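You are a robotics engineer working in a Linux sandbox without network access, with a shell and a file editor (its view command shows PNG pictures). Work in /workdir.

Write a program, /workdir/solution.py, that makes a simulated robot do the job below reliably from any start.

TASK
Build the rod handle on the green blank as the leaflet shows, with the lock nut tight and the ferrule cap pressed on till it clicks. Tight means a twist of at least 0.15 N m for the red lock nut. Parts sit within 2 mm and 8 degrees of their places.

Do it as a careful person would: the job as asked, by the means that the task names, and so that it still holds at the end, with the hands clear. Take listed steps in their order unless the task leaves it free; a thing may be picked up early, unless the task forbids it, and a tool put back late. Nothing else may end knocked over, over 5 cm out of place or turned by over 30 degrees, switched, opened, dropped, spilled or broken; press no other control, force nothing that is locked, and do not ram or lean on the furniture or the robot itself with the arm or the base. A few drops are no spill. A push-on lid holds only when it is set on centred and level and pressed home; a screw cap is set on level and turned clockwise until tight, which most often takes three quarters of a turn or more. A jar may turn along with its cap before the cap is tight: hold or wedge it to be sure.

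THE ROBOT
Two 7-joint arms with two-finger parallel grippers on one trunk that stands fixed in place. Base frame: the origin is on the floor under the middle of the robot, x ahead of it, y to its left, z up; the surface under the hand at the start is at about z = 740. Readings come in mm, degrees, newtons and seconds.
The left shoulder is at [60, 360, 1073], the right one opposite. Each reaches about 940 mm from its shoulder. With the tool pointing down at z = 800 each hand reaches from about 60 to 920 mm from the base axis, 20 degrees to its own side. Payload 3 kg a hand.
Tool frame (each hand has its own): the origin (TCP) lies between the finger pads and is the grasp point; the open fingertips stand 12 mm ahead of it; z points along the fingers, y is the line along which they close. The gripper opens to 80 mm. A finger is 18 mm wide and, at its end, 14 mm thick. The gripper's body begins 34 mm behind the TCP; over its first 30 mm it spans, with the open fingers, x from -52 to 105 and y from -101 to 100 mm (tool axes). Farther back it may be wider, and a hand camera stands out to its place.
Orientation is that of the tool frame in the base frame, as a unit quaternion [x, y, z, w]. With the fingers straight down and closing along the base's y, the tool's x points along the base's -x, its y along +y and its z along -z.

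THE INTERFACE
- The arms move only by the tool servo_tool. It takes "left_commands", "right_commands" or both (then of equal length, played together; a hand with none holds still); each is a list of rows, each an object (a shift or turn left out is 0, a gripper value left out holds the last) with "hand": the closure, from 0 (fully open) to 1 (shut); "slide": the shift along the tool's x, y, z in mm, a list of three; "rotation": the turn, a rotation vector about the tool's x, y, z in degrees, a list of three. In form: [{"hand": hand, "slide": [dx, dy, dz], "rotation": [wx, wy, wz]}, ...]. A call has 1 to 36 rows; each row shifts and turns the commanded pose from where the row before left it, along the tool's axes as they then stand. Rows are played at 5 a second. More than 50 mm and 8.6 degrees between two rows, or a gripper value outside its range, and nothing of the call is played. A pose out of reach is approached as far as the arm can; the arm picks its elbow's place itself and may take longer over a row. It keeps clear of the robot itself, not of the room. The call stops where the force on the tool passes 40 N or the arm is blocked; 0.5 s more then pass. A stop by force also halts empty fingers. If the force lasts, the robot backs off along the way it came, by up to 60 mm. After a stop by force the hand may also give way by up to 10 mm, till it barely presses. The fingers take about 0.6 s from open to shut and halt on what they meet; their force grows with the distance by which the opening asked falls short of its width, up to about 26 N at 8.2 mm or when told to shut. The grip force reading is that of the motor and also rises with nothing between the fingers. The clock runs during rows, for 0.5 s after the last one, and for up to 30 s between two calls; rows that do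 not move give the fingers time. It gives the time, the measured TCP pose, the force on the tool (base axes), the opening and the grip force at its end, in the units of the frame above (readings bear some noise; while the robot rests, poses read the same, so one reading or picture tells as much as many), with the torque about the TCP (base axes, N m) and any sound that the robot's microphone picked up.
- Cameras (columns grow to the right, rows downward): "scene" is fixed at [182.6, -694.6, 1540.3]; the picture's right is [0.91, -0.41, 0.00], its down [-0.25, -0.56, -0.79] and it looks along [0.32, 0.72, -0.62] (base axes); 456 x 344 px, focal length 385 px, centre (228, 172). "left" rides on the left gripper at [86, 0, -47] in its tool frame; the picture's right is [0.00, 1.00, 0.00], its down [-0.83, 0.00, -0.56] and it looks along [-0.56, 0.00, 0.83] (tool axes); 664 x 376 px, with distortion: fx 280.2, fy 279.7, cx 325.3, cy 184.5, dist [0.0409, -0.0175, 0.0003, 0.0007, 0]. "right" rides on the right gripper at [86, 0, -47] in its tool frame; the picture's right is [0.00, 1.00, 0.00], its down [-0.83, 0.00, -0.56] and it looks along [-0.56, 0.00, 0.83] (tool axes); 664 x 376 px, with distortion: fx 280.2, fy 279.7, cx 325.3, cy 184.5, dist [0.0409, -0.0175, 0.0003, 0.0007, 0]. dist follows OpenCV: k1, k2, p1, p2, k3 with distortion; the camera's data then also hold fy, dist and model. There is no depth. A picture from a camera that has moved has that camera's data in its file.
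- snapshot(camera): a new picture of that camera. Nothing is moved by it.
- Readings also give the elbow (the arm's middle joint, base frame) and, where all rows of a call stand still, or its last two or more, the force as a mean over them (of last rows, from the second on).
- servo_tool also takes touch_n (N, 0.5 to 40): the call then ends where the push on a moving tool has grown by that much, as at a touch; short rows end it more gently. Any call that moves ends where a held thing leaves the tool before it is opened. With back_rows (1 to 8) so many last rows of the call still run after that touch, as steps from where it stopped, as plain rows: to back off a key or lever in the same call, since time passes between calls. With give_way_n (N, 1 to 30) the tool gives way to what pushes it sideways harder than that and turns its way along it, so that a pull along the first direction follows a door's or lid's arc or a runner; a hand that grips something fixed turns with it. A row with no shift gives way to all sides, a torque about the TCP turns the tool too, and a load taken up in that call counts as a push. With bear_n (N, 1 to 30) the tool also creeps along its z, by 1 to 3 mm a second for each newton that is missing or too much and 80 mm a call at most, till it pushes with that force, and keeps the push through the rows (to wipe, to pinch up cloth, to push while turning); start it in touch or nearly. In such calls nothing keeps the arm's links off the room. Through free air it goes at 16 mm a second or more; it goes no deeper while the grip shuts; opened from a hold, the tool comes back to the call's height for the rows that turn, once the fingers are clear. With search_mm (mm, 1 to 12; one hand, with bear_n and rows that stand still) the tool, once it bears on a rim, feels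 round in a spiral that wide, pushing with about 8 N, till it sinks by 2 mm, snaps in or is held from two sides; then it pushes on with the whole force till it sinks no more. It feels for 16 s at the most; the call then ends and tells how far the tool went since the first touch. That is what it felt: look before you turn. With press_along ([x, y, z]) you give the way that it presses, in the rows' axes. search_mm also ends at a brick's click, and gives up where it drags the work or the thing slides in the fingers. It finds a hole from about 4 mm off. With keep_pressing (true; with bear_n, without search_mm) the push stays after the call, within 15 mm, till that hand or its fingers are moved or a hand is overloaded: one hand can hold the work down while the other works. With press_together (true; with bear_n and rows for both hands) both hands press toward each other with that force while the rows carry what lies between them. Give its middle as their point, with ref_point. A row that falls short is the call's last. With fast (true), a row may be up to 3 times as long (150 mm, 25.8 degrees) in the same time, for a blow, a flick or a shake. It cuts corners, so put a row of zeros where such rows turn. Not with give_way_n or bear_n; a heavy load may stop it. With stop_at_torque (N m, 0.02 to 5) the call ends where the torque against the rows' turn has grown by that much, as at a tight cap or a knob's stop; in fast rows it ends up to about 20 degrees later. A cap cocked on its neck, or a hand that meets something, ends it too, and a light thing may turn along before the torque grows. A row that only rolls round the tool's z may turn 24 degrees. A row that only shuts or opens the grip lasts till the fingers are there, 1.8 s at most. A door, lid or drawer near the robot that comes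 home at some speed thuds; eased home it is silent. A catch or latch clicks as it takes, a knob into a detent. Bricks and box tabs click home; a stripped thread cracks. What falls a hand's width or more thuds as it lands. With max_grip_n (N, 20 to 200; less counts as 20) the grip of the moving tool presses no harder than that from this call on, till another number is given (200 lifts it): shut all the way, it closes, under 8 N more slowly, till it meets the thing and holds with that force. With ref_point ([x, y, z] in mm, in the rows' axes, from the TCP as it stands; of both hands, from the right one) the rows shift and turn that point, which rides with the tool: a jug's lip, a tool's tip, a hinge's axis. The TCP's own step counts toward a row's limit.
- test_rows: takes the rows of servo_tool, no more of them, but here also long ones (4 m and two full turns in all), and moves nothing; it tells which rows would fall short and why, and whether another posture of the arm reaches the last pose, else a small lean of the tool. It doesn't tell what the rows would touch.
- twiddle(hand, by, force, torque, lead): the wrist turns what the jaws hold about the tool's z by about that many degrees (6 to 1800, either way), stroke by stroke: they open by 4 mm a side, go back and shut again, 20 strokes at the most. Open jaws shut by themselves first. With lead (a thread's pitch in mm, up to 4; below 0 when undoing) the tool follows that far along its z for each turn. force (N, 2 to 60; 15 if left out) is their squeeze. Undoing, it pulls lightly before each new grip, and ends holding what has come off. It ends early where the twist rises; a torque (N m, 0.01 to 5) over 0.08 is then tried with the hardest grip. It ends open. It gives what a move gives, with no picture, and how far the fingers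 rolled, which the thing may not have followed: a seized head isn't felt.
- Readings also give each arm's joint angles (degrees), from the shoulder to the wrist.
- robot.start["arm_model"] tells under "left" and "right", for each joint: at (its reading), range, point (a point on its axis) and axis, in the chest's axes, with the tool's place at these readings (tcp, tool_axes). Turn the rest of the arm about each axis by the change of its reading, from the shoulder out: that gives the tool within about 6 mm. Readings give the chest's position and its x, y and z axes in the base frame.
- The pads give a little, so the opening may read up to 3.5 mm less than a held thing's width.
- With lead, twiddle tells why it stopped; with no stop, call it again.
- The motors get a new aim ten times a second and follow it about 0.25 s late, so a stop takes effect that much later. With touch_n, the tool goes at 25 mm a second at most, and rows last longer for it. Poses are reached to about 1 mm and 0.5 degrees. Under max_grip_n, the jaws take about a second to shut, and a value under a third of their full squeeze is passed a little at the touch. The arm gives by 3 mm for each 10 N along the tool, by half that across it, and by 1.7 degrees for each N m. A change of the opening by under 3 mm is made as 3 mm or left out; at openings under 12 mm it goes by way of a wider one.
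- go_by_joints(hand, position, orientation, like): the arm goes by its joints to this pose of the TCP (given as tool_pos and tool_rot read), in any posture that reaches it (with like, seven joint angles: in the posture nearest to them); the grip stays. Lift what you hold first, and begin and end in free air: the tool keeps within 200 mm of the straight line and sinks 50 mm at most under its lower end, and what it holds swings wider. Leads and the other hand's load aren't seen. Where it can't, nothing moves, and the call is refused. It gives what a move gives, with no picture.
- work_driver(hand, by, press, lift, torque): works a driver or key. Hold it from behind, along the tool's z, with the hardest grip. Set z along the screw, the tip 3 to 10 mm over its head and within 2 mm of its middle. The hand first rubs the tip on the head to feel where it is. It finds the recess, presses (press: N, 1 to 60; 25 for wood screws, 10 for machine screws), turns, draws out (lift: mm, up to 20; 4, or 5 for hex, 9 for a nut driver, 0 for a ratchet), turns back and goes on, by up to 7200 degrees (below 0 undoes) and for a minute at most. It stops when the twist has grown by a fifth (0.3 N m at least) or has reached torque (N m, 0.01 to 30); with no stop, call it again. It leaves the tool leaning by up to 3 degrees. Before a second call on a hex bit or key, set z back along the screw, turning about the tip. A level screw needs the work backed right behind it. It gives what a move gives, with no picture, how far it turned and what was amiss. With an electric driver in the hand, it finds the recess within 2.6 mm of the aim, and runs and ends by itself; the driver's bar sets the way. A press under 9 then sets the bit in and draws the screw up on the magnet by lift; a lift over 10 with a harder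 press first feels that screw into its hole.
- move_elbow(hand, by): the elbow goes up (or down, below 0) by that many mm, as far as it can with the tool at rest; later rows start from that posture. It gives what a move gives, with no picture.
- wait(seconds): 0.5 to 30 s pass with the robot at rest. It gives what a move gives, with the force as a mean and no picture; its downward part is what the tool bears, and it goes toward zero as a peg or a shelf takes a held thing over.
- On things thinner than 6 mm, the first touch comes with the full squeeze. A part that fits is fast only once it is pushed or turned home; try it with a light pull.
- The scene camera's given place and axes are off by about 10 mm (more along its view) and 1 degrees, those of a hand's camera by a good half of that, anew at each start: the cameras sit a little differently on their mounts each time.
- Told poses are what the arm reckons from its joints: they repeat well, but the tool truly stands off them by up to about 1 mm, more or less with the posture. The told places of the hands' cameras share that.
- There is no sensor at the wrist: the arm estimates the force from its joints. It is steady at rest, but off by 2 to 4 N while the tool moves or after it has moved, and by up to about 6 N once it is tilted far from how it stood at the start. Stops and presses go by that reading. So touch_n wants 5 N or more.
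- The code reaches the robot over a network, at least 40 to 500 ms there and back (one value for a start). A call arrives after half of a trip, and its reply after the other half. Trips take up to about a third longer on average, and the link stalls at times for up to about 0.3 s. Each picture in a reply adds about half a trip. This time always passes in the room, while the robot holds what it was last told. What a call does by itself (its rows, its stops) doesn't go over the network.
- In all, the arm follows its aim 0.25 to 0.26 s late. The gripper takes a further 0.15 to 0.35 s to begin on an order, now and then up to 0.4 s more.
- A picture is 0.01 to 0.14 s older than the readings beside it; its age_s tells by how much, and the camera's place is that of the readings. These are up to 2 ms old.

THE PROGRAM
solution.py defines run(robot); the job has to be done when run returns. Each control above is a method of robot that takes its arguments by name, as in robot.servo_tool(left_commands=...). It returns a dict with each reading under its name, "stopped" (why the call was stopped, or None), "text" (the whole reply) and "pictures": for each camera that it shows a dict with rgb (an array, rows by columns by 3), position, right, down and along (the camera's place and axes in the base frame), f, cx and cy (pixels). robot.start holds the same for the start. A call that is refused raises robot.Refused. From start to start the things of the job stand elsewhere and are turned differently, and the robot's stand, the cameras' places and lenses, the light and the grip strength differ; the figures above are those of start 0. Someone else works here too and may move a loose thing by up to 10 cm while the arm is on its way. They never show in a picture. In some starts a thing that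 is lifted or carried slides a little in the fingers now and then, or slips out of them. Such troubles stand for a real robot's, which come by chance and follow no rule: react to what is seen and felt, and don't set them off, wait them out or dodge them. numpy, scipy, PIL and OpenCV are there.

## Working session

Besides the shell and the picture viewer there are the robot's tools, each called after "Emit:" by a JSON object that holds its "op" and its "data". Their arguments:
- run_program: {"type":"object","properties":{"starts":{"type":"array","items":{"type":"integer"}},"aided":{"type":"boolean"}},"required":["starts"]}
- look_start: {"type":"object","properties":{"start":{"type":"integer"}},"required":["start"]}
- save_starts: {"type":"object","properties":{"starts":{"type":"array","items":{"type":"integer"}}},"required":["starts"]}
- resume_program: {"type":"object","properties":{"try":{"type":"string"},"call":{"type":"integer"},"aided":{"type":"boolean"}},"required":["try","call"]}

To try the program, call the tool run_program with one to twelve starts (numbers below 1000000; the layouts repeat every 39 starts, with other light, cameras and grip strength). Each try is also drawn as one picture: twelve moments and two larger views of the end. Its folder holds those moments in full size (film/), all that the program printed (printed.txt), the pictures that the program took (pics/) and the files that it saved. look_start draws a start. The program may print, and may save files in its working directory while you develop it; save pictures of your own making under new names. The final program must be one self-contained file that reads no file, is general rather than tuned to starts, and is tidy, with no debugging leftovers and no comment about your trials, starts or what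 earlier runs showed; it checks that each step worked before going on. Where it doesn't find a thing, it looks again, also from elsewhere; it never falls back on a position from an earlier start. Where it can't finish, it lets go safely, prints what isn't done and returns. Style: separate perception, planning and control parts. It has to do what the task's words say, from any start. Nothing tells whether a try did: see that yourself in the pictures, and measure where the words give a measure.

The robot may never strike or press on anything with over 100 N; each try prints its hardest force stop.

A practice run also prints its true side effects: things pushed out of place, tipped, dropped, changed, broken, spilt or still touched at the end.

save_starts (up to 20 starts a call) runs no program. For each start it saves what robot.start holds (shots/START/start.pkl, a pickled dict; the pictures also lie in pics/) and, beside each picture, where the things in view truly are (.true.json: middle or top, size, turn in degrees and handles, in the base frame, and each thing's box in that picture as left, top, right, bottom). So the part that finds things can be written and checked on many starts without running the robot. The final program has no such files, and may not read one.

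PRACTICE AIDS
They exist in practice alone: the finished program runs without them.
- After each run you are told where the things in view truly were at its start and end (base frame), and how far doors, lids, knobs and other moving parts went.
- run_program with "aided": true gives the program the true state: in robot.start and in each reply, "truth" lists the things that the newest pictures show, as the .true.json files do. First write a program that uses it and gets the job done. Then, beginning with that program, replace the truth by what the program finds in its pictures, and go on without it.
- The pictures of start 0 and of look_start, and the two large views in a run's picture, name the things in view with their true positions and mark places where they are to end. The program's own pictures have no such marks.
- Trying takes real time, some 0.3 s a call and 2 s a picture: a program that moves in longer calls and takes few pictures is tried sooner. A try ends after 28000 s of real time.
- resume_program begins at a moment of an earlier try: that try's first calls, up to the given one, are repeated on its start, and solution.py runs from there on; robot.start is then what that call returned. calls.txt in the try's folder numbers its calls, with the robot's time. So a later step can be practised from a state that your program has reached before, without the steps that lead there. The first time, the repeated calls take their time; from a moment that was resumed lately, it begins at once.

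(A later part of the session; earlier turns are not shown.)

View /tmp/m.png

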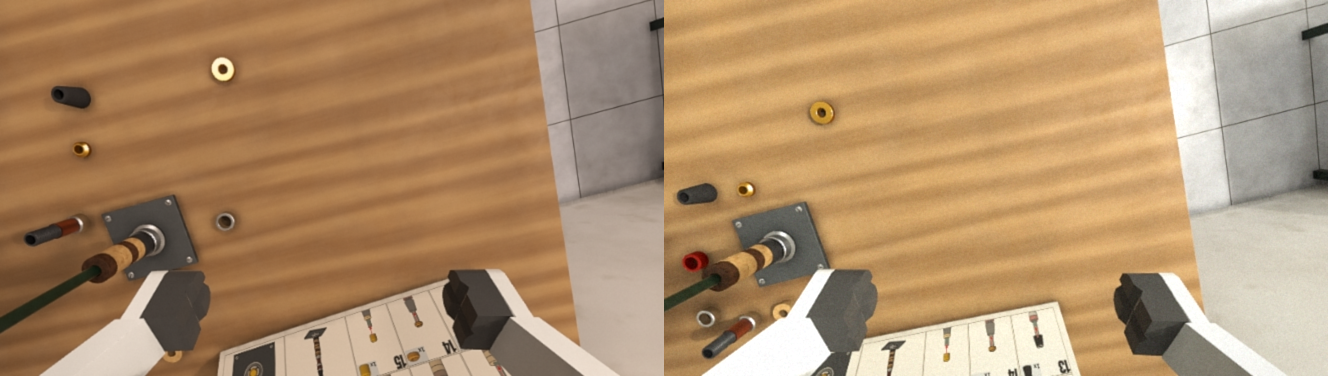

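```bash
cd /workdir; ls; wc -l src/*.py dev/*.py
```

```text
dev
pics
runs
shots
solution.py
src
start0
    77 src/a_head.py
   156 src/b_shapes.py
   203 src/c_view.py
   100 src/d_fixture.py
   120 src/e_parts.py
    31 src/f_held.py
   120 src/h_chain.py
    71 src/i_room.py
    63 src/j_routes.py
    88 src/k_plans.py
   125 src/m_arm.py
   247 src/n_job.py
    63 dev/base.py
     9 dev/build.py
    13 dev/kin.py
  1423 dev/lib.py
    40 dev/main_collect.py
    41 dev/main_spy.py
     8 dev/main_x.py
    17 dev/mont.py
    92 dev/util.py
     3 dev/w_full.py
    14 dev/w_x.py
  3124 total
```

```bash
cd /workdir; cat src/a_head.py src/b_shapes.py src/c_view.py
```

```text
"""Builds the rod handle of the leaflet on the green blank.

Lengths are in mm and angles in degrees; places are in the robot's base frame unless noted.
"""
from collections import namedtuple
from dataclasses import dataclass, field
from functools import cached_property

import cv2
import numpy as np
from scipy.optimize import least_squares
from scipy.spatial.distance import cdist
from scipy.spatial.transform import Rotation

# ======================================================================================
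# Geometry
# ======================================================================================

UP = np.array([0.0, 0.0, 1.0])
FINGERS_DOWN = np.diag([-1.0, 1.0, -1.0])
TABLE_Z = 740.0


def unit(v):
    v = np.asarray(v, float)
    return v / np.maximum(np.linalg.norm(v, axis=-1, keepdims=True), 1e-9)


def turn(vector):
    """The rotation matrix of a rotation vector in degrees."""
    return cv2.Rodrigues(np.radians(np.asarray(vector, float)))[0]


def turn_vector(matrix):
    return np.degrees(Rotation.from_matrix(matrix).as_rotvec())


def tool_axes(yaw, tilt=0.0):
    """Fingers down, then tilted about the closing line (below 0: camera low), then yawed."""
    return turn([0, 0, yaw]) @ turn([0, tilt, 0]) @ FINGERS_DOWN


def axes_along(axis):
    """A rotation that takes z to the given direction by the shortest way."""
    cross = np.cross(UP, axis)
    angle = np.degrees(np.arctan2(np.linalg.norm(cross), axis[2]))
    return turn(angle * (unit(cross) if np.linalg.norm(cross) > 1e-6 else np.array([1.0, 0, 0])))


class Pose(namedtuple("Pose", "p R")):
    """A place and an orientation."""

    def apply(self, points):
        return np.asarray(points, float) @ self.R.T + self.p

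    def local(self, points):
        return (np.asarray(points, float) - self.p) @ self.R

    def times(self, other):
        return Pose(self.apply(other.p), self.R @ other.R)

    def inverse(self):
        return Pose(-self.p @ self.R, self.R.T)

    def shifted(self, shift):
        return Pose(self.p + shift, self.R)

    def toward(self, other, share):
        return Pose(self.p + share * (other.p - self.p), self.R @ turn(share * turn_vector(self.R.T @ other.R)))

    def distance(self, other):
        """How far the other pose is shifted and turned."""
        return np.linalg.norm(other.p - self.p), np.linalg.norm(turn_vector(self.R.T @ other.R))


def standing(x, y, z, yaw=0.0):
    return Pose(np.array([x, y, z], float), turn([0, 0, yaw]))
# ======================================================================================
# The things of the job
# ======================================================================================

OUTLINE_SPACING = 1.6


@dataclass(frozen=True)
class Turned:
    """A turned shape: (height, radius) from its foot up, and the radius of its bore."""
    profile: tuple
    bore: float = 0.0
    blind: bool = False

    @property
    def height(self):
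        return self.profile[-1][0]

    @property
    def radius(self):
        return max(r for _, r in self.profile)

    def radius_at(self, z):
        return np.interp(z, *zip(*self.profile))

    def hides(self, points, eye):
        """Which points the shape hides from the eye (all in the shape's own frame)."""
        steps = np.geomspace(0.8, 1.3 * max(self.height, 2 * self.radius), 24)
        path = points[:, None] + steps[:, None] * unit(eye - points)[:, None]
        r, z = np.hypot(path[..., 0], path[..., 1]), path[..., 2]
        hollow = 0.0 if self.blind else self.bore + 0.1
        return ((z > 0.05) & (z < self.height - 0.05) & (r >= hollow) & (r < self.radius_at(z) - 0.1)).any(axis=1)

    @cached_property
    def rims(self):
        """The points and directions of the circles where two faces meet, those faces' normals, and if it shows."""
        corners = np.array([(0.0, self.bore), *self.profile, (self.height, 0.0 if self.blind else self.bore)])
        after = unit(np.roll(corners, -1, axis=0) - corners)
        rims = []
        for (z, r), first, second in zip(corners, np.roll(after, 1, axis=0), after):
            angle = np.linspace(0, 2 * np.pi, int(2 * np.pi * r / OUTLINE_SPACING), endpoint=False)[:, None]
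            out = np.cos(angle) * [1, 0, 0] + np.sin(angle) * [0, 1, 0]
            beside_wider = ((np.linalg.norm(corners - (z, r), axis=1) < 1.7) & (corners[:, 1] > r)).any()
            shows = first @ second < 0.78 and not beside_wider
            rims.append((r * out + z * UP, np.cross(UP, out), first[0] * out - first[1] * UP,
                         second[0] * out - second[1] * UP, np.full(len(angle), shows)))
        return [np.concatenate(values) for values in zip(*rims)]

    def outline(self, eye):
        """Points and directions of the edges that are seen from the eye."""
        points, directions, first, second, shows = self.rims
        first, second = (((eye - points) * normals).sum(axis=1) > 0 for normals in (first, second))
        edge = (first != second) | (first & shows)
        points, directions = [points[edge]], [directions[edge]]
        away, bearing = np.hypot(eye[0], eye[1]), np.arctan2(eye[1], eye[0])
        for (z0, r0), (z1, r1) in zip(self.profile, self.profile[1:]):
            if z1 - z0 < 2.5:
                continue
            grazing = (r0 + (r1 - r0) / (z1 - z0) * (eye[2] - z0)) / max(away, 1e-6)
            if abs(grazing) >= 1:
                continue
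            seen_length = (z1 - z0) * away / np.hypot(away, eye[2] - z1)
            share = np.linspace(0, 1, int(seen_length / OUTLINE_SPACING) + 2)[1:-1, None]
            for angle in bearing + np.array([1, -1]) * np.arccos(grazing):
                low, high = (np.array([r * np.cos(angle), r * np.sin(angle), z]) for z, r in ((z0, r0), (z1, r1)))
                points.append(low + share * (high - low))
                directions.append(0 * share + unit(high - low))
        points, directions = np.vstack(points), np.vstack(directions)
        seen = ~self.hides(points, eye)
        return points[seen], directions[seen]


class Plate:
    """The square plate that carries the blank."""
    half, height = 54.8, 8.0

    def outline(self, eye, spacing=3.0):
        along = np.arange(5 - self.half, self.half - 4, spacing)[:, None]
        points, directions = [], []
        for out in np.array([[1.0, 0, 0], [0, 1, 0], [-1, 0, 0], [0, -1, 0]]):
            direction = np.cross(UP, out)
            z = 0.0 if eye @ out > self.half else self.height
            points.append(self.half * out + along * direction + z * UP)
            directions.append(0 * along + direction)
        return np.vstack(points), np.vstack(directions)


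@dataclass(frozen=True)
class BareBlank:
    """The blank from some height over the table up to its tip."""
    start: float

    def outline(self, eye):
        length = BLANK_HEIGHT - self.start
        rod = Turned(((0, BLANK_RADIUS), (length - 1.5, BLANK_RADIUS), (length, BLANK_RADIUS - 1.5)))
        points, directions = rod.outline(eye - self.start * UP)
        keep = points[:, 2] > 1
        return points[keep] + self.start * UP, directions[keep]


@dataclass(frozen=True)
class Pads:
    """The dark finger pads' front and back edges on the camera's side, in the tool's frame."""
    opening: float

    def outline(self, eye=None):
        front = np.c_[np.full(14, 8.8), np.linspace(2, 7.5, 14), np.full(14, 9.0)]
        back = np.c_[np.full(18, 8.8), np.full(18, 9.45), np.linspace(-6, 6, 18)]
        points = np.vstack([front, back]) + [0, self.opening / 2, 0]
        directions = np.repeat([[0, 1.0, 0], [0, 0, -1.0]], [14, 18], axis=0)
        return np.vstack([points, points * [1, -1, 1]]), np.vstack([directions, directions * [1, 1, -1]])


PLATE = Plate()
BLANK_HEIGHT, BLANK_RADIUS, CHUCK_HEIGHT = 271.0, 5.85, 26.0


@dataclass(frozen=True)
class Kind:
    """A kind of part.

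    tone and leeway: the colour of its top against the table's wood (see tones) and how much that varies;
    hold: the height of the grip over its foot; rise: how much it adds to the handle.
    """
    name: str
    shape: Turned
    tone: tuple
    leeway: tuple
    hold: float
    rise: float
    shiny: bool = False


def ring(radius, height, bevel, bore=6.3):
    return Turned(((0, radius - bevel), (bevel, radius), (height - bevel, radius), (height, radius - bevel)), bore)


BUTT = Kind("rubber butt ring", Turned(((0, 13.5), (1.5, 15.6), (4.5, 17), (14, 17), (18, 15.7)), 6.3),
            (-0.63, -0.21, -0.32), (0.3, 0.1, 0.13), hold=16, rise=18)
PALE = Kind("pale cork ring", ring(16, 12.7, 0.3), (0.23, -0.03, 0.07), (0.17, 0.07, 0.12), hold=14.5, rise=12.7)
DARK = Kind("dark cork ring", PALE.shape, (-0.63, 0.11, -0.06), (0.3, 0.1, 0.12), hold=14.5, rise=12.7)
TRIM = Kind("gold trim ring", ring(15, 8, 0.8), (0, 0.04, 0.54), (0.45, 0.12, 0.2), hold=14.5, rise=8, shiny=True)
SEAT = Kind("reel seat", Turned(((0, 13), (0.5, 13.5), (14.5, 13.5), (16, 12), (16.01, 10.8), (42, 10.8), (42.01, 9.5),
                                 (73, 9.5), (74, 8.7)), 6.3),
            (-0.5, -0.15, -0.25), (0.45, 0.12, 0.15), hold=60, rise=42, shiny=True)
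HOOD = Kind("sliding hood", ring(13.5, 13, 1.0, bore=10.0), (0.3, -0.19, -0.27), (0.45, 0.1, 0.15),
            hold=14.5, rise=13, shiny=True)
NUT = Kind("red lock nut", ring(14, 13, 0.7, bore=10.0), (-0.6, 0.85, -0.05), (0.6, 0.35, 0.22), hold=14.5, rise=19)
GRIP = Kind("tapered fore grip", Turned(((0, 12.8), (2, 14.5), (32.5, 11), (34, 10)), 6.3),
            (-0.64, -0.17, -0.28), (0.3, 0.11, 0.14), hold=22, rise=34)
CHECK = Kind("winding check", Turned(((0, 10.4), (0.6, 11), (5.5, 11), (9, 7.7)), 6.3),
             (-0.2, 0.07, 0.45), (0.5, 0.13, 0.24), hold=14.5, rise=9)
CAP = Kind("yellow ferrule cap", Turned(((0, 9), (0.5, 9.4), (15, 9.4), (18, 7.5)), 6.1, blind=True),
           (0.08, -0.04, 0.96), (0.35, 0.1, 0.25), hold=17, rise=0)
LEAFLET_ORDER = (BUTT, PALE, DARK, PALE, PALE, DARK, PALE, TRIM, SEAT, HOOD, NUT, GRIP, CHECK, CAP)
KINDS = tuple(dict.fromkeys(LEAFLET_ORDER))
# ======================================================================================
# Perception: pictures and edges
# ======================================================================================

AS_TOLD = Pose(np.zeros(3), np.eye(3))


def tones(rgb):
    """Brightness, red over green and green over blue, as logarithms."""
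    r, g, b = np.moveaxis(np.log(np.asarray(rgb, np.float32) + 8), -1, 0)
    return np.stack([(r + g + b) / 3, r - g, g - b], axis=-1)


def paleness(tone):
    return -(tone[..., 1] + tone[..., 2])


def camera_pose(picture):
    axes = np.array([picture["right"], picture["down"], picture["along"]], float).T
    return Pose(np.array(picture["position"], float), Rotation.from_matrix(axes).as_matrix())


class View:
    """A hand camera's picture with the camera's pose and the fingers that stand in it."""

    def __init__(self, picture, tool, opening, mount=AS_TOLD):
        self.told = camera_pose(picture)
        self.pose, self.tool, self.opening = self.told.times(mount), tool, opening
        self.focal = np.array([picture["f"], picture.get("fy", picture["f"])], float)
        self.centre = np.array([picture["cx"], picture["cy"]], float)
        self.dist = np.array(picture.get("dist", np.zeros(5)), float)
        self.image = cv2.GaussianBlur(np.asarray(picture["rgb"], np.float32), (0, 0), 0.6)
        self.size = np.array(self.image.shape[1::-1])
        level = cv2.GaussianBlur(self.image.mean(axis=2), (0, 0), 2.0)[..., None] + 30
        self.slope = [cv2.Sobel(self.image, cv2.CV_32F, *d, scale=1 / 8) / level for d in ((1, 0), (0, 1))]

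    @cached_property
    def tones(self):
        """Each pixel's tones less those of the wood around it."""
        found = tones(self.image)
        coarse = cv2.resize(found, None, fx=0.25, fy=0.25, interpolation=cv2.INTER_AREA)
        warm = paleness(coarse) < -0.35
        usual = np.median(coarse[warm] if warm.any() else coarse.reshape(-1, 3), axis=0)
        wood = (np.abs(coarse - usual) < (0.6, 0.1, 0.13)).all(axis=2).astype(np.float32)[..., None]
        total, share = cv2.GaussianBlur(wood * coarse, (0, 0), 8), cv2.GaussianBlur(wood, (0, 0), 8)[..., None]
        return found - cv2.resize((total + 0.02 * usual) / (share + 0.02), tuple(self.size))

    @cached_property
    def uncovered(self):
        """1 at the pixels that lie clear of the fingers, of the picture's rim and of what was covered, else 0."""
        mask = np.pad(np.ones(self.size[::-1] - 4, np.float32), 2)
        for low, high in self.fingers(4.0):
            self.cover(self.tool.apply(np.where(list(np.ndindex(2, 2, 2)), high, low)), mask)
        return mask

    def cover(self, points, mask=None):
        """Marks the pixels as covered that a convex thing with these corners takes up."""
        points = points[self.pose.local(points)[:, 2] > 15]
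        if len(points):
            hull = cv2.convexHull(self.project(points).astype(np.int32))
            cv2.fillConvexPoly(self.uncovered if mask is None else mask, hull, 0)

    def fingers(self, margin):
        """Opposite corners of the boxes that hold the fingers, in the tool's frame."""
        return [np.array([[-9 - margin, side * (self.opening / 2 - margin), -34],
                          [9 + margin, side * (self.opening / 2 + thick + margin), front + margin]])
                for side in (1, -1) for thick, front in ((15.0, 9.0), (28.0, -8.0))]

    def pixels(self, in_camera):
        depth = in_camera[..., 2]
        x, y = (np.clip(in_camera[..., i] / np.maximum(depth, 1e-3), -2, 2) for i in (0, 1))
        k1, k2, p1, p2, k3 = self.dist
        r2 = x * x + y * y
        scale = 1 + np.minimum(r2, 3) * (k1 + np.minimum(r2, 3) * (k2 + np.minimum(r2, 3) * k3))
        bent = np.stack([x * scale + 2 * p1 * x * y + p2 * (r2 + 2 * x * x),
                         y * scale + p1 * (r2 + 2 * y * y) + 2 * p2 * x * y], axis=-1)
        return bent * self.focal + self.centre

    def project(self, points):
        return self.pixels(self.pose.local(points))

    def sees(self, points, margin=0.3):
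        """Which points are in the picture and not behind the fingers, these grown by the margin."""
        uv = self.project(points)
        seen = ((uv > 2) & (uv < self.size - 3)).all(axis=-1)
        if margin is None:
            return seen
        eye, ends = self.tool.local(self.pose.p), self.tool.local(points)
        rays = np.where(np.abs(ends - eye) < 1e-6, 1e-6, ends - eye)
        for corners in self.fingers(margin):
            a, b = (corners[0] - eye) / rays, (corners[1] - eye) / rays
            enter, leave = np.minimum(a, b).max(axis=-1), np.maximum(a, b).min(axis=-1)
            seen &= ~((enter < leave) & (enter < 1))
        return seen

    def sample(self, uv, image=None):
        flat = np.asarray(uv, np.float32).reshape(-1, uv.shape[-2], 2)
        values = cv2.remap(self.image if image is None else image, flat, None, cv2.INTER_LINEAR,
                           borderMode=cv2.BORDER_REPLICATE)
        return values.reshape(uv.shape[:-1] + (-1,))

    def tones_at(self, points):
        return self.sample(self.project(points), self.tones)

    def contrast(self, uv, normals):
        """How steeply the colour changes along the normals, as a share of the brightness."""
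        change = sum(self.sample(uv, slope) * normals[..., i, None] for i, slope in enumerate(self.slope))
        return np.linalg.norm(change, axis=-1)

    def trace(self, in_camera, directions):
        """The pixels of outline points, and the outline's normals there."""
        uv = self.pixels(in_camera)
        along = unit(self.pixels(in_camera + 0.1 * directions) - uv)
        return uv, along[:, ::-1] * [1, -1]

    def nearest_edges(self, uv, normals, reach):
        """How far along each normal the likeliest edge lies, and its contrast."""
        offsets = np.arange(-reach - 2.0, reach + 2.25, 0.5)
        line = uv[:, None] + offsets[:, None] * normals[:, None]
        along = (normals[:, ::-1] * [1, -1])[:, None]
        colour = sum(self.sample(line + s * along) for s in (-1, 0, 1)) / 3
        steep = np.linalg.norm(colour[:, 5:-1] - colour[:, 1:-5], axis=-1) / 2
        before, here, after = steep[:, :-2], steep[:, 1:-1], steep[:, 2:]
        near, far = colour[:, :-8].mean(axis=2), colour[:, 8:].mean(axis=2)
        contrast = np.where((here >= before) & (here > after), here / ((near + far) / 2 + 30), 0)
        offsets = offsets[4:-4]
        best = np.arange(len(uv)), (np.sqrt(contrast) * np.exp(-0.5 * (offsets / (0.7 * reach)) ** 2)).argmax(axis=1)
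        fine = np.clip(0.25 * (before - after) / np.minimum(before + after - 2 * here, -1e-6), -0.25, 0.25)
        glare = 0.5 * (far - near) / (far + near + 1)  # blur makes the brighter side look wider
        return (offsets + fine + glare)[best], contrast[best]


EDGE_CONTRAST = 0.035
Marks = namedtuple("Marks", "index points edges normals weight")


def edge_weight(contrast):
    return contrast ** 2 / (contrast ** 2 + EDGE_CONTRAST ** 2)


def seen_outline(view, shape, pose, margin=0.3):
    """The outline of a shape at a pose, as far as the view shows it."""
    points, directions = shape.outline(pose.local(view.pose.p))
    seen = view.sees(pose.apply(points), None if isinstance(shape, Pads) else margin)
    return points[seen], directions[seen]


def outline_scores(view, shape, pose, shifts):
    """How well the shape's outline lies on edges of the picture, for each shift of the pose."""
    points, directions = seen_outline(view, shape, pose)
    if len(points) < 12:
        return np.zeros(len(shifts))
    some = slice(None, None, 1 + len(points) // 120)
    points, directions = pose.apply(points[some]), directions[some] @ pose.R.T
    _, normals = view.trace(view.pose.local(points), directions @ view.pose.R)
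    uv = view.project(points + shifts[:, None])
    across, along = view.contrast(uv, normals), view.contrast(uv, normals[:, ::-1] * [1, -1])
    return edge_weight(np.maximum(across - along, 0)).mean(axis=1)


def shift_grid(reach, step, first=(1, 0, 0), second=(0, 1, 0)):
    a, b = np.meshgrid(*2 * [np.arange(-reach, reach + step / 2, step)])
    return a.reshape(-1, 1) * first + b.reshape(-1, 1) * second


def fit_outlines(sightings, place, spread, reaches=(3.0, 2.0, 1.5), start=None):
    """Fits numbers so that outlines fall on the edges of pictures.

    sightings: (view, shape) pairs; place(numbers, view, shape) gives the shape's pose in that camera's frame;
    spread: how far each number is expected from zero. Gives the numbers and, for each sighting, the
    share of its outline that lies on edges.
    """
    spread = np.asarray(spread, float)
    numbers = np.zeros(len(spread)) if start is None else np.array(start, float)
    support = np.zeros(len(sightings))
    for reach in reaches:
        marks = []
        for index, (view, shape) in enumerate(sightings):
            pose = place(numbers, view, shape)
            points, directions = seen_outline(view, shape, view.pose.times(pose))
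            if len(points) >= 8:
                uv, normals = view.trace(pose.apply(points), directions @ pose.R.T)
                offsets, contrast = view.nearest_edges(uv, normals, reach)
                marks.append(Marks(index, points, uv + offsets[:, None] * normals, normals, edge_weight(contrast)))
        if not marks:
            break

        def misses(values):
            return [((sightings[m.index][0].pixels(place(values, *sightings[m.index]).apply(m.points)) - m.edges)
                     * m.normals).sum(axis=1) for m in marks]

        miss = np.concatenate(misses(numbers))
        slopes = np.array([(np.concatenate(misses(numbers + step)) - miss) / 0.01
                           for step in 0.01 * np.eye(len(numbers))]).T
        change = np.zeros(len(numbers))
        for tolerance in np.geomspace(reach, max(0.25 * reach, 0.4), 5):
            weight = np.concatenate([m.weight for m in marks]) / (1 + ((miss + slopes @ change) / tolerance) ** 2) ** 2
            normal = slopes.T @ (weight[:, None] * slopes) + np.diag(spread ** -2.0)
            change = -np.linalg.solve(normal, slopes.T @ (weight * miss) + numbers / spread ** 2)
        numbers = numbers + change
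        for m, miss in zip(marks, misses(numbers)):
            support[m.index] = np.mean(m.weight * np.exp(-0.5 * (miss / 0.6) ** 2))
    return numbers, support
```

```bash
cd /workdir; cat src/d_fixture.py src/e_parts.py src/f_held.py src/h_chain.py
```

```text
# ======================================================================================
# Perception: the plate, the blank and the cameras' mounts
# ======================================================================================

MAP_STEP = 2.0
MAP_X, MAP_Y = np.arange(220.0, 1000, MAP_STEP), np.arange(-720.0, 660, MAP_STEP)


def map_place(row, column):
    return np.array([MAP_X[0] + row * MAP_STEP, MAP_Y[0] + column * MAP_STEP])


def table_map(view, height):
    """The view's tones laid out on a level plane over the table, and where it sees that plane."""
    points = np.stack(np.broadcast_arrays(MAP_X[:, None], MAP_Y[None, :], TABLE_Z + height), axis=-1).astype(np.float32)
    uv = view.project(points)
    return view.sample(uv, view.tones), view.sample(uv, view.uncovered)[..., 0] > 0.99


def ring_mean(values, inner, outer):
    span = np.arange(-int(outer / MAP_STEP), int(outer / MAP_STEP) + 1) * MAP_STEP
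    radius = np.hypot(span[:, None], span[None, :])
    ring = ((radius >= inner) & (radius <= outer)).astype(np.float32)
    return cv2.filter2D(values.astype(np.float32), -1, ring / ring.sum(), borderType=cv2.BORDER_CONSTANT)


def find_plate(view):
    """The plate's pose and how sure that is: a grey square with a bright middle and wood all round."""
    tone, seen = table_map(view, PLATE.height)
    grey, wood = seen & (paleness(tone) > 0.36), seen & (np.abs(paleness(tone)) < 0.22)
    score = ring_mean(grey & (tone[..., 0] < 0.35), 30, 52) * ring_mean(wood, 82, 100) * ring_mean(grey, 0, 52)
    x, y = map_place(*np.unravel_index(score.argmax(), score.shape))
    shifts = shift_grid(12, 2.0)
    trials = [(outline_scores(view, PLATE, standing(x, y, TABLE_Z, yaw), shifts), yaw) for yaw in range(-45, 45, 3)]
    scores, yaw = max(trials, key=lambda trial: trial[0].max())
    x, y, _ = shifts[scores.argmax()] + (x, y, 0)

    def place(numbers):
        return standing(x + numbers[0], y + numbers[1], TABLE_Z + numbers[2], yaw + numbers[3])

    numbers, support = fit_outlines([(view, PLATE)], lambda n, v, _: v.pose.inverse().times(place(n)), [3, 3, 6, 3])
    return place(numbers), min(score.max(), support[0])


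def shift_by_pads(views):
    """Roughly how far the camera sits off its told place, from where the dark pads show."""
    shifts = (shift_grid(20, 1.25) + np.arange(-30, 31, 2.5)[:, None, None] * UP).reshape(-1, 3)
    scores = np.zeros(len(shifts))
    for view in views:
        points, directions = (values[::3] for values in Pads(view.opening).outline())
        tool = view.told.inverse().times(view.tool)
        _, outward = view.trace(tool.apply(points), directions @ tool.R.T)
        uv = view.pixels(tool.apply(points) - shifts[:, None])
        outside, inside = (tones(view.sample(uv + step * outward))[..., 0] for step in (2.5, -2.5))
        scores += np.minimum(outside - inside, 0.8).mean(axis=1)
    return shifts[scores.argmax()]


def calibrate(views, plate):
    """The camera's offset from its told place, the blank's foot, and how well the views agree with both.

    The views show the pads, the plate and the bare blank from several sides.
    """
    def mount(numbers):
        return Pose(numbers[:3], turn(numbers[3:6]))

    def foot(numbers):
        return Pose(plate.p * [1, 1, 0] + [numbers[6], numbers[7], TABLE_Z], plate.R @ turn([0, 0, numbers[8]]))

    def place(numbers, view, shape):
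        return view.told.times(mount(numbers)).inverse().times(view.tool if isinstance(shape, Pads) else foot(numbers))

    def adopt(numbers):
        for view in views:
            view.pose = view.told.times(mount(numbers))

    spread = np.array([8, 8, 12, 0.7, 0.7, 0.7, 10, 10, 2.0])
    rough = np.r_[shift_by_pads(views), np.zeros(6)]
    adopt(rough)
    marks = []
    for view in views:
        pads = Pads(view.opening)
        marks += [(view, pads, point, view.project(view.tool.apply(point))) for point in pads.outline()[0][[0, -1]]]
        for shape, point, step in ((PLATE, PLATE.height * UP, 1.0), (BareBlank(150.0), BLANK_HEIGHT * UP, 0.6)):
            if view.sees(foot(rough).apply(point)):
                shifts = shift_grid(20, step)
                shift = shifts[outline_scores(view, shape, foot(rough), shifts).argmax()]
                marks.append((view, shape, point, view.project(foot(rough).apply(point) + shift)))

    def misses(numbers):
        return np.concatenate([view.pixels(place(numbers, view, shape).apply(point)) - uv
                               for view, shape, point, uv in marks] + [numbers / spread])

    numbers = least_squares(misses, rough, loss="soft_l1").x
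    sightings = [(view, shape) for view in views for shape in (Pads(view.opening), PLATE, BareBlank(CHUCK_HEIGHT + 10))]
    for reaches in ((6.0, 4.0, 3.0), (2.0, 1.5)):
        adopt(numbers)
        numbers, support = fit_outlines(sightings, place, spread, reaches, start=numbers)
    adopt(numbers)
    return mount(numbers), foot(numbers), support.reshape(-1, 3)
# ======================================================================================
# Perception: the loose parts
# ======================================================================================

Part = namedtuple("Part", "kind pose score")
PART_SCORE = 0.36


def circle(radius, z, count=24):
    angle = np.linspace(0, 2 * np.pi, count, endpoint=False)
    return np.c_[radius * np.cos(angle), radius * np.sin(angle), np.full(count, z)]


def likeness(kind, tone):
    """From 0 to 1, how much tones look like the kind's top."""
    match = np.exp(-0.5 * (((tone - np.float32(kind.tone)) / np.float32(kind.leeway)) ** 2).sum(axis=-1))
    return np.maximum(match, 0.8 * np.clip((tone[..., 0] - 0.35) / 0.15, 0, 1)) if kind.shiny else match


def darkness(tone):
    return np.clip((-tone[..., 0] - 0.2) / 0.7, 0, 1)


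def woodness(tone):
    """From 0 to 1, how much tones look like wood, lit or in shade."""
    return np.exp(-0.5 * ((tone[..., 1:] / (0.09, 0.14)) ** 2).sum(axis=-1)) * np.clip((tone[..., 0] + 1.1) / 0.5, 0, 1)


def top_radii(shape):
    """The radii between which a part's top shows its own colour."""
    outer, inner = shape.profile[-1][1], 0.0 if shape.blind else shape.bore
    return inner + 0.3 * (outer - inner), inner + 0.75 * (outer - inner)


def likely_places(view, kinds):
    """Where the view shows a ring of some kind's colour and size, with a dark hole if it has one."""
    maps = {height: table_map(view, height) for height in {round(kind.shape.height) for kind in kinds}}
    for kind in kinds:
        tone, seen = maps[round(kind.shape.height)]
        like, (inner, outer), rim = likeness(kind, tone) * seen, top_radii(kind.shape), kind.shape.radius
        score = ring_mean(like, inner - 0.8, outer + 0.8) * ring_mean(woodness(tone) * seen, rim + 4, rim + 12)
        if not kind.shape.blind:
            score *= ring_mean(darkness(tone), 0, 3)
        rows, columns = np.nonzero((score == cv2.dilate(score, np.ones((13, 13)))) & (score > 0.04))
        for i in np.argsort(-score[rows, columns])[:LEAFLET_ORDER.count(kind) + 3]:
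            yield kind, standing(*map_place(rows[i], columns[i]), TABLE_Z)


def colour_score(view, kind, pose):
    """From 0 to 1, how well the colours at and around a standing part agree with its kind."""
    shape = kind.shape
    top = np.vstack([circle(radius, shape.height) for radius in top_radii(shape)])
    score = np.sqrt(np.mean(likeness(kind, view.tones_at(pose.apply(top)))))
    if not shape.blind:
        score *= 0.2 + 0.8 * np.max(darkness(view.tones_at(pose.apply(circle(0.5 * shape.bore, shape.height, 8)))))
    around = np.vstack([circle(r + 4.5, z) for z, r in (shape.profile[0], shape.profile[-1])])
    eye = pose.local(view.pose.p)
    grown = Turned(tuple((z, r + 3) for z, r in shape.profile))
    around = around[~grown.hides(around, eye) & ~grown.hides(around, 2 * around - eye)]
    return score * (0.3 + 0.7 * np.mean(woodness(view.tones_at(pose.apply(around))))) if len(around) else score


def shows_part(view, kind, pose):
    points = pose.apply(np.vstack([circle(r, z, 8) for z, r in (kind.shape.profile[0], kind.shape.profile[-1])]))
    return view.sample(view.project(points), view.uncovered).mean() > 0.8


def measure_part(views, kind, pose, reaches=(2.5, 1.5)):
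    """A standing part near the pose, fitted to the views that show it, and scored by the best two."""
    views = [view for view in views if shows_part(view, kind, pose)]
    if not views:
        return Part(kind, pose, 0.0)
    shift, support = fit_outlines([(view, kind.shape) for view in views],
                                  lambda n, view, _: view.pose.inverse().times(pose.shifted([n[0], n[1], 0])), [3, 3], reaches)
    pose = pose.shifted([*shift, 0])
    scores = sorted(np.sqrt(share) * colour_score(view, kind, pose) for view, share in zip(views, support))
    return Part(kind, pose, float(np.mean(scores[-2:])))


def find_parts(views, kinds=KINDS):
    """The standing parts that the views show, likeliest first; of two at one place only the likelier."""
    tried = []
    for view in views:
        for kind, pose in likely_places(view, kinds):
            if not any(part.kind is kind and part.pose.distance(pose)[0] < 4 for part in tried):
                tried.append(measure_part(views, kind, pose))
    parts = []
    for part in sorted(tried, key=lambda part: -part.score):
        if part.score > 0.7 * PART_SCORE and not any(explains(better, part, views) for better in parts):
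            parts.append(part)
    return parts


def explains(better, part, views):
    """Whether a part may be no more than another reading of a better one."""
    if np.linalg.norm(part.pose.p - better.pose.p) < part.kind.shape.radius + better.kind.shape.radius - 4:
        return True
    tops = np.array([thing.pose.apply(thing.kind.shape.height * UP) for thing in (better, part)])
    in_line = any(shows_part(view, part.kind, part.pose) and np.linalg.norm(np.subtract(*view.project(tops))) < 7
                  for view in views)
    return in_line and part.score < max(PART_SCORE, 0.75 * better.score)


def cover_fixture(view, foot, built):
    """Keeps the blank, and what is built on it up to that height, out of the search for parts."""
    for radius, low, high in ((24, 8, CHUCK_HEIGHT), (18, CHUCK_HEIGHT, built), (7.5, built, BLANK_HEIGHT)):
        for z0, z1 in zip(np.linspace(low, high, 5), np.linspace(low, high, 5)[1:]):
            view.cover(foot.apply(np.vstack([circle(radius, z, 12) for z in (z0, z1)])))


def find_backdrop(views, foot):
    """The map's cells at and behind the foot of whatever stands pale and wide at the back: leaflets and the wall."""
    pale, wood = np.zeros((2, len(MAP_X), len(MAP_Y)), bool)
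    for view in views:
        tone, seen = table_map(view, 0.0)
        pale |= seen & (paleness(tone) > 0.3)
        wood |= seen & (woodness(tone) > 0.5)
    standing_there = (pale & ~wood & (MAP_X[:, None] > foot.p[0] + 70)).astype(np.uint8)
    standing_there = cv2.morphologyEx(standing_there, cv2.MORPH_OPEN, np.ones((2, 27), np.uint8))
    return np.maximum.accumulate(cv2.dilate(standing_there, np.ones((3, 5), np.uint8)), axis=0) > 0
# ======================================================================================
# Perception: a part in the fingers, and the handle on the blank
# ======================================================================================


def measure_held(view, kind, expected):
    """A held part's pose in the tool's frame, and the share of its outline that the picture bears out.

    Between flat pads it can only have shifted along them and turned about the closing line.
    """
    def held(numbers):
        return Pose(np.array([numbers[0], 0, numbers[1]]), turn([0, numbers[2], 0])).times(expected)

    shifts, trials = shift_grid(10, 0.8, (1, 0, 0), (0, 0, 1)), []
    for pitch in range(-24, 25, 4):
        scores = outline_scores(view, kind.shape, view.tool.times(held([0, 0, pitch])), shifts @ view.tool.R.T)
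        scores -= 0.004 * np.linalg.norm(shifts, axis=1) + 0.002 * abs(pitch)
        trials.append((scores.max(), [*shifts[scores.argmax(), [0, 2]], pitch]))
    camera = view.pose.inverse().times(view.tool)
    numbers, support = fit_outlines([(view, kind.shape)], lambda n, *_: camera.times(held(n)), [3, 3, 4],
                                    start=max(trials)[1])
    return held(numbers), support[0]


def measure_blank(view, foot, bare_from):
    """The blank's foot as this view places it, and the share of its outline that the picture bears out."""
    def place(numbers):
        return foot.shifted([numbers[0], numbers[1], 0])

    numbers, support = fit_outlines([(view, BareBlank(bare_from))], lambda n, *_: view.pose.inverse().times(place(n)), [0.7, 0.7])
    return place(numbers), support[0]
# ======================================================================================
# Planning: the arms' reach and bulk
# ======================================================================================

Posture = namedtuple("Posture", "points axes p R")
Balls = namedtuple("Balls", "centres radii")
WRIST_BEHIND, WRIST_ASIDE, EASY_STRETCH = 207.0, 88.0, 698.0

HAND_BALLS = np.array(
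    [(0, y, z, 20) for y in np.linspace(-81, 81, 11) for z in (-54, -80)]  # body
    + [(-36, 0, -63, 17), (-30, 0, -76, 20)]  # the block on its back
    + [(93, y, -62, 21) for y in (-9, 9)] + [(72, 0, -85, 14), (52, 0, -100, 14)]  # camera and stalk
    + [(0, y, -128, 36) for y in (-52, 52)] + [(0, 0, z, 48) for z in (-130, -170, -210, -250)], float)  # wrist
FOREARM_BALLS = np.array([(0, 0, 52), (0, 40, 52), (0, 80, 50), (50, 78, 45), (100, 75, 40), (150, 50, 48), (200, 20, 55),
                          (290, 0, 62)], float)


def finger_points(opening):
    """Points all over the two fingers, in the tool's frame."""
    tip = [(x, y, z) for x in np.linspace(-9, 9, 5) for y in np.linspace(0, 15, 4) for z in (12, 2, -8)]
    root = [(x, y, z) for x in (-10, 0, 10) for y in (0, 21, 28) for z in (-8, -21, -34)]
    points = np.array(tip + root) + [0, opening / 2, 0]
    return np.vstack([points, points * [1, -1, 1]])


def carried(points, p, R):
    """Points of the tool's frame at each of many poses."""
    return points @ R.transpose(0, 2, 1) + p[:, None]


class Chain:
    """An arm's kinematics, for many postures at once."""

    def __init__(self, model, chest):
        self.home = np.array(model["at"], float)
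        self.range = np.array(model["range"], float)
        self.points = chest.apply(model["point"])
        self.axes = unit(np.array(model["axis"], float) @ chest.R.T)
        self.tool = chest.times(Pose(np.array(model["tcp"], float), np.array(model["tool_axes"], float).T))
        self.shoulder = self.points[1]
        self.inward = -np.sign(self.shoulder[1])
        self.skew = np.array([np.cross(np.eye(3), axis) for axis in self.axes])

    def bearing(self, place):
        return np.degrees(np.arctan2(place[..., 1] - self.shoulder[1], place[..., 0] - self.shoulder[0]))

    def forward(self, joints):
        angle = np.radians(joints - self.home)[:, :, None, None]
        turns = np.eye(3) + np.sin(angle) * self.skew + (1 - np.cos(angle)) * (self.skew @ self.skew)
        R, shift = np.broadcast_to(np.eye(3), (len(joints), 3, 3)), 0.0
        points, axes = np.empty((2, len(joints), 7, 3))
        for i in range(7):
            points[:, i], axes[:, i] = R @ self.points[i] + shift, R @ self.axes[i]
            R = R @ turns[:, i]
            shift = points[:, i] - R @ self.points[i]
        return Posture(points, axes, R @ self.tool.p + shift, R @ self.tool.R)

    def follow(self, joints, p, R, rounds=3, swivel=None):
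        """The least change of the joints that brings the tool to the poses, and by how many mm it misses.

        With a swivel, the third joint is drawn toward that angle as far as the pose leaves it free.
        """
        lever = 300.0
        for remaining in range(rounds, -1, -1):
            now = self.forward(joints)
            miss = np.concatenate([(p - now.p) / lever, np.cross(now.R, R, axis=-2).sum(axis=-1) / 2], axis=1)
            if not remaining:
                return joints, np.linalg.norm(p - now.p, axis=1) + lever * np.linalg.norm(R - now.R, axis=(1, 2)) / 1.4
            rates = np.concatenate([np.cross(now.axes, now.p[:, None] - now.points) / lever, now.axes], axis=2)
            wish = np.zeros_like(joints)
            if swivel is not None and remaining > 3:
                wish[:, 2] = np.clip(np.radians(swivel - joints[:, 2]), -0.3, 0.3)
            normal = rates.transpose(0, 2, 1) @ rates + 3e-4 * np.eye(6)
            wanted = miss - (wish[:, None] @ rates)[:, 0]
            step = wish + (rates @ np.linalg.solve(normal, wanted[..., None]))[..., 0]
            joints = joints + np.degrees(step / np.maximum(1, np.abs(step).max(axis=1, keepdims=True) / 0.35))
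            joints[:, 3] = np.maximum(joints[:, 3], 30)

    def solve(self, p, R, swivel):
        """Elbow-up joint angles for the poses, and by how many mm they miss."""
        joints = np.tile([0.0, 25, 0, 95, 0, 60, 0], (len(p), 1))
        joints[:, 0] = self.axes[0, 2] * self.bearing(p - WRIST_BEHIND * R[:, :, 2])
        rest = self.forward(joints).R.transpose(0, 2, 1) @ R
        roll = np.arctan2(rest[:, 1, 0] - rest[:, 0, 1], rest[:, 0, 0] + rest[:, 1, 1])
        joints[:, 6] = np.degrees(roll) * (self.axes[6] @ self.tool.R[:, 2])
        joints, miss = self.follow(joints, p, R, 18, swivel)
        middle = self.range.mean(axis=1)
        return (joints - middle + 180) % 360 - 180 + middle, miss

    def stretch(self, p, R):
        """The least distance between shoulder and wrist that the poses need."""
        to_shoulder = self.shoulder - p + WRIST_BEHIND * R[:, :, 2]
        along = (to_shoulder * R[:, :, 2]).sum(axis=1)
        return np.hypot(along, np.sqrt((to_shoulder ** 2).sum(axis=1) - along ** 2) - WRIST_ASIDE)

    def drawn_in(self, p, R, stretch=EASY_STRETCH):
        """The places, drawn in level toward the shoulder until they need no more than that stretch."""
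        for _ in range(4):
            p = p + np.maximum(self.stretch(p, R) - stretch, 0)[:, None] * unit((self.shoulder - p) * [1, 1, 0])
        return p

    def slack(self, joints):
        """How many degrees the joints keep from their ends and from a fully stretched elbow."""
        ends = np.minimum(joints - self.range[:, 0], self.range[:, 1] - joints).min(axis=1)
        return np.minimum(ends, joints[:, 3] - 32)

    def link_balls(self, posture):
        """Balls that hold the upper arm and the forearm, whose neck bends inward, at each of many postures."""
        shoulder, elbow, wrist = (posture.points[:, i] for i in (1, 3, 4))
        forearm, inward = posture.axes[:, 4], self.inward * posture.axes[:, 5]
        back = forearm * np.sign(((elbow - wrist) * forearm).sum(axis=1, keepdims=True))
        centres = [wrist + along * back + aside * inward for along, aside, _ in FOREARM_BALLS] + [elbow, (elbow + shoulder) / 2]
        return Balls(np.stack(centres, axis=1), np.r_[FOREARM_BALLS[:, 2], 95, 80])

    def balls(self, joints):
        """Balls that hold the whole arm but for its fingers, at one posture."""
        posture = self.forward(joints[None])
        links = self.link_balls(posture)
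        return Balls(np.vstack([carried(HAND_BALLS[:, :3], posture.p, posture.R)[0], links.centres[0]]),
                     np.r_[HAND_BALLS[:, 3], links.radii])
```

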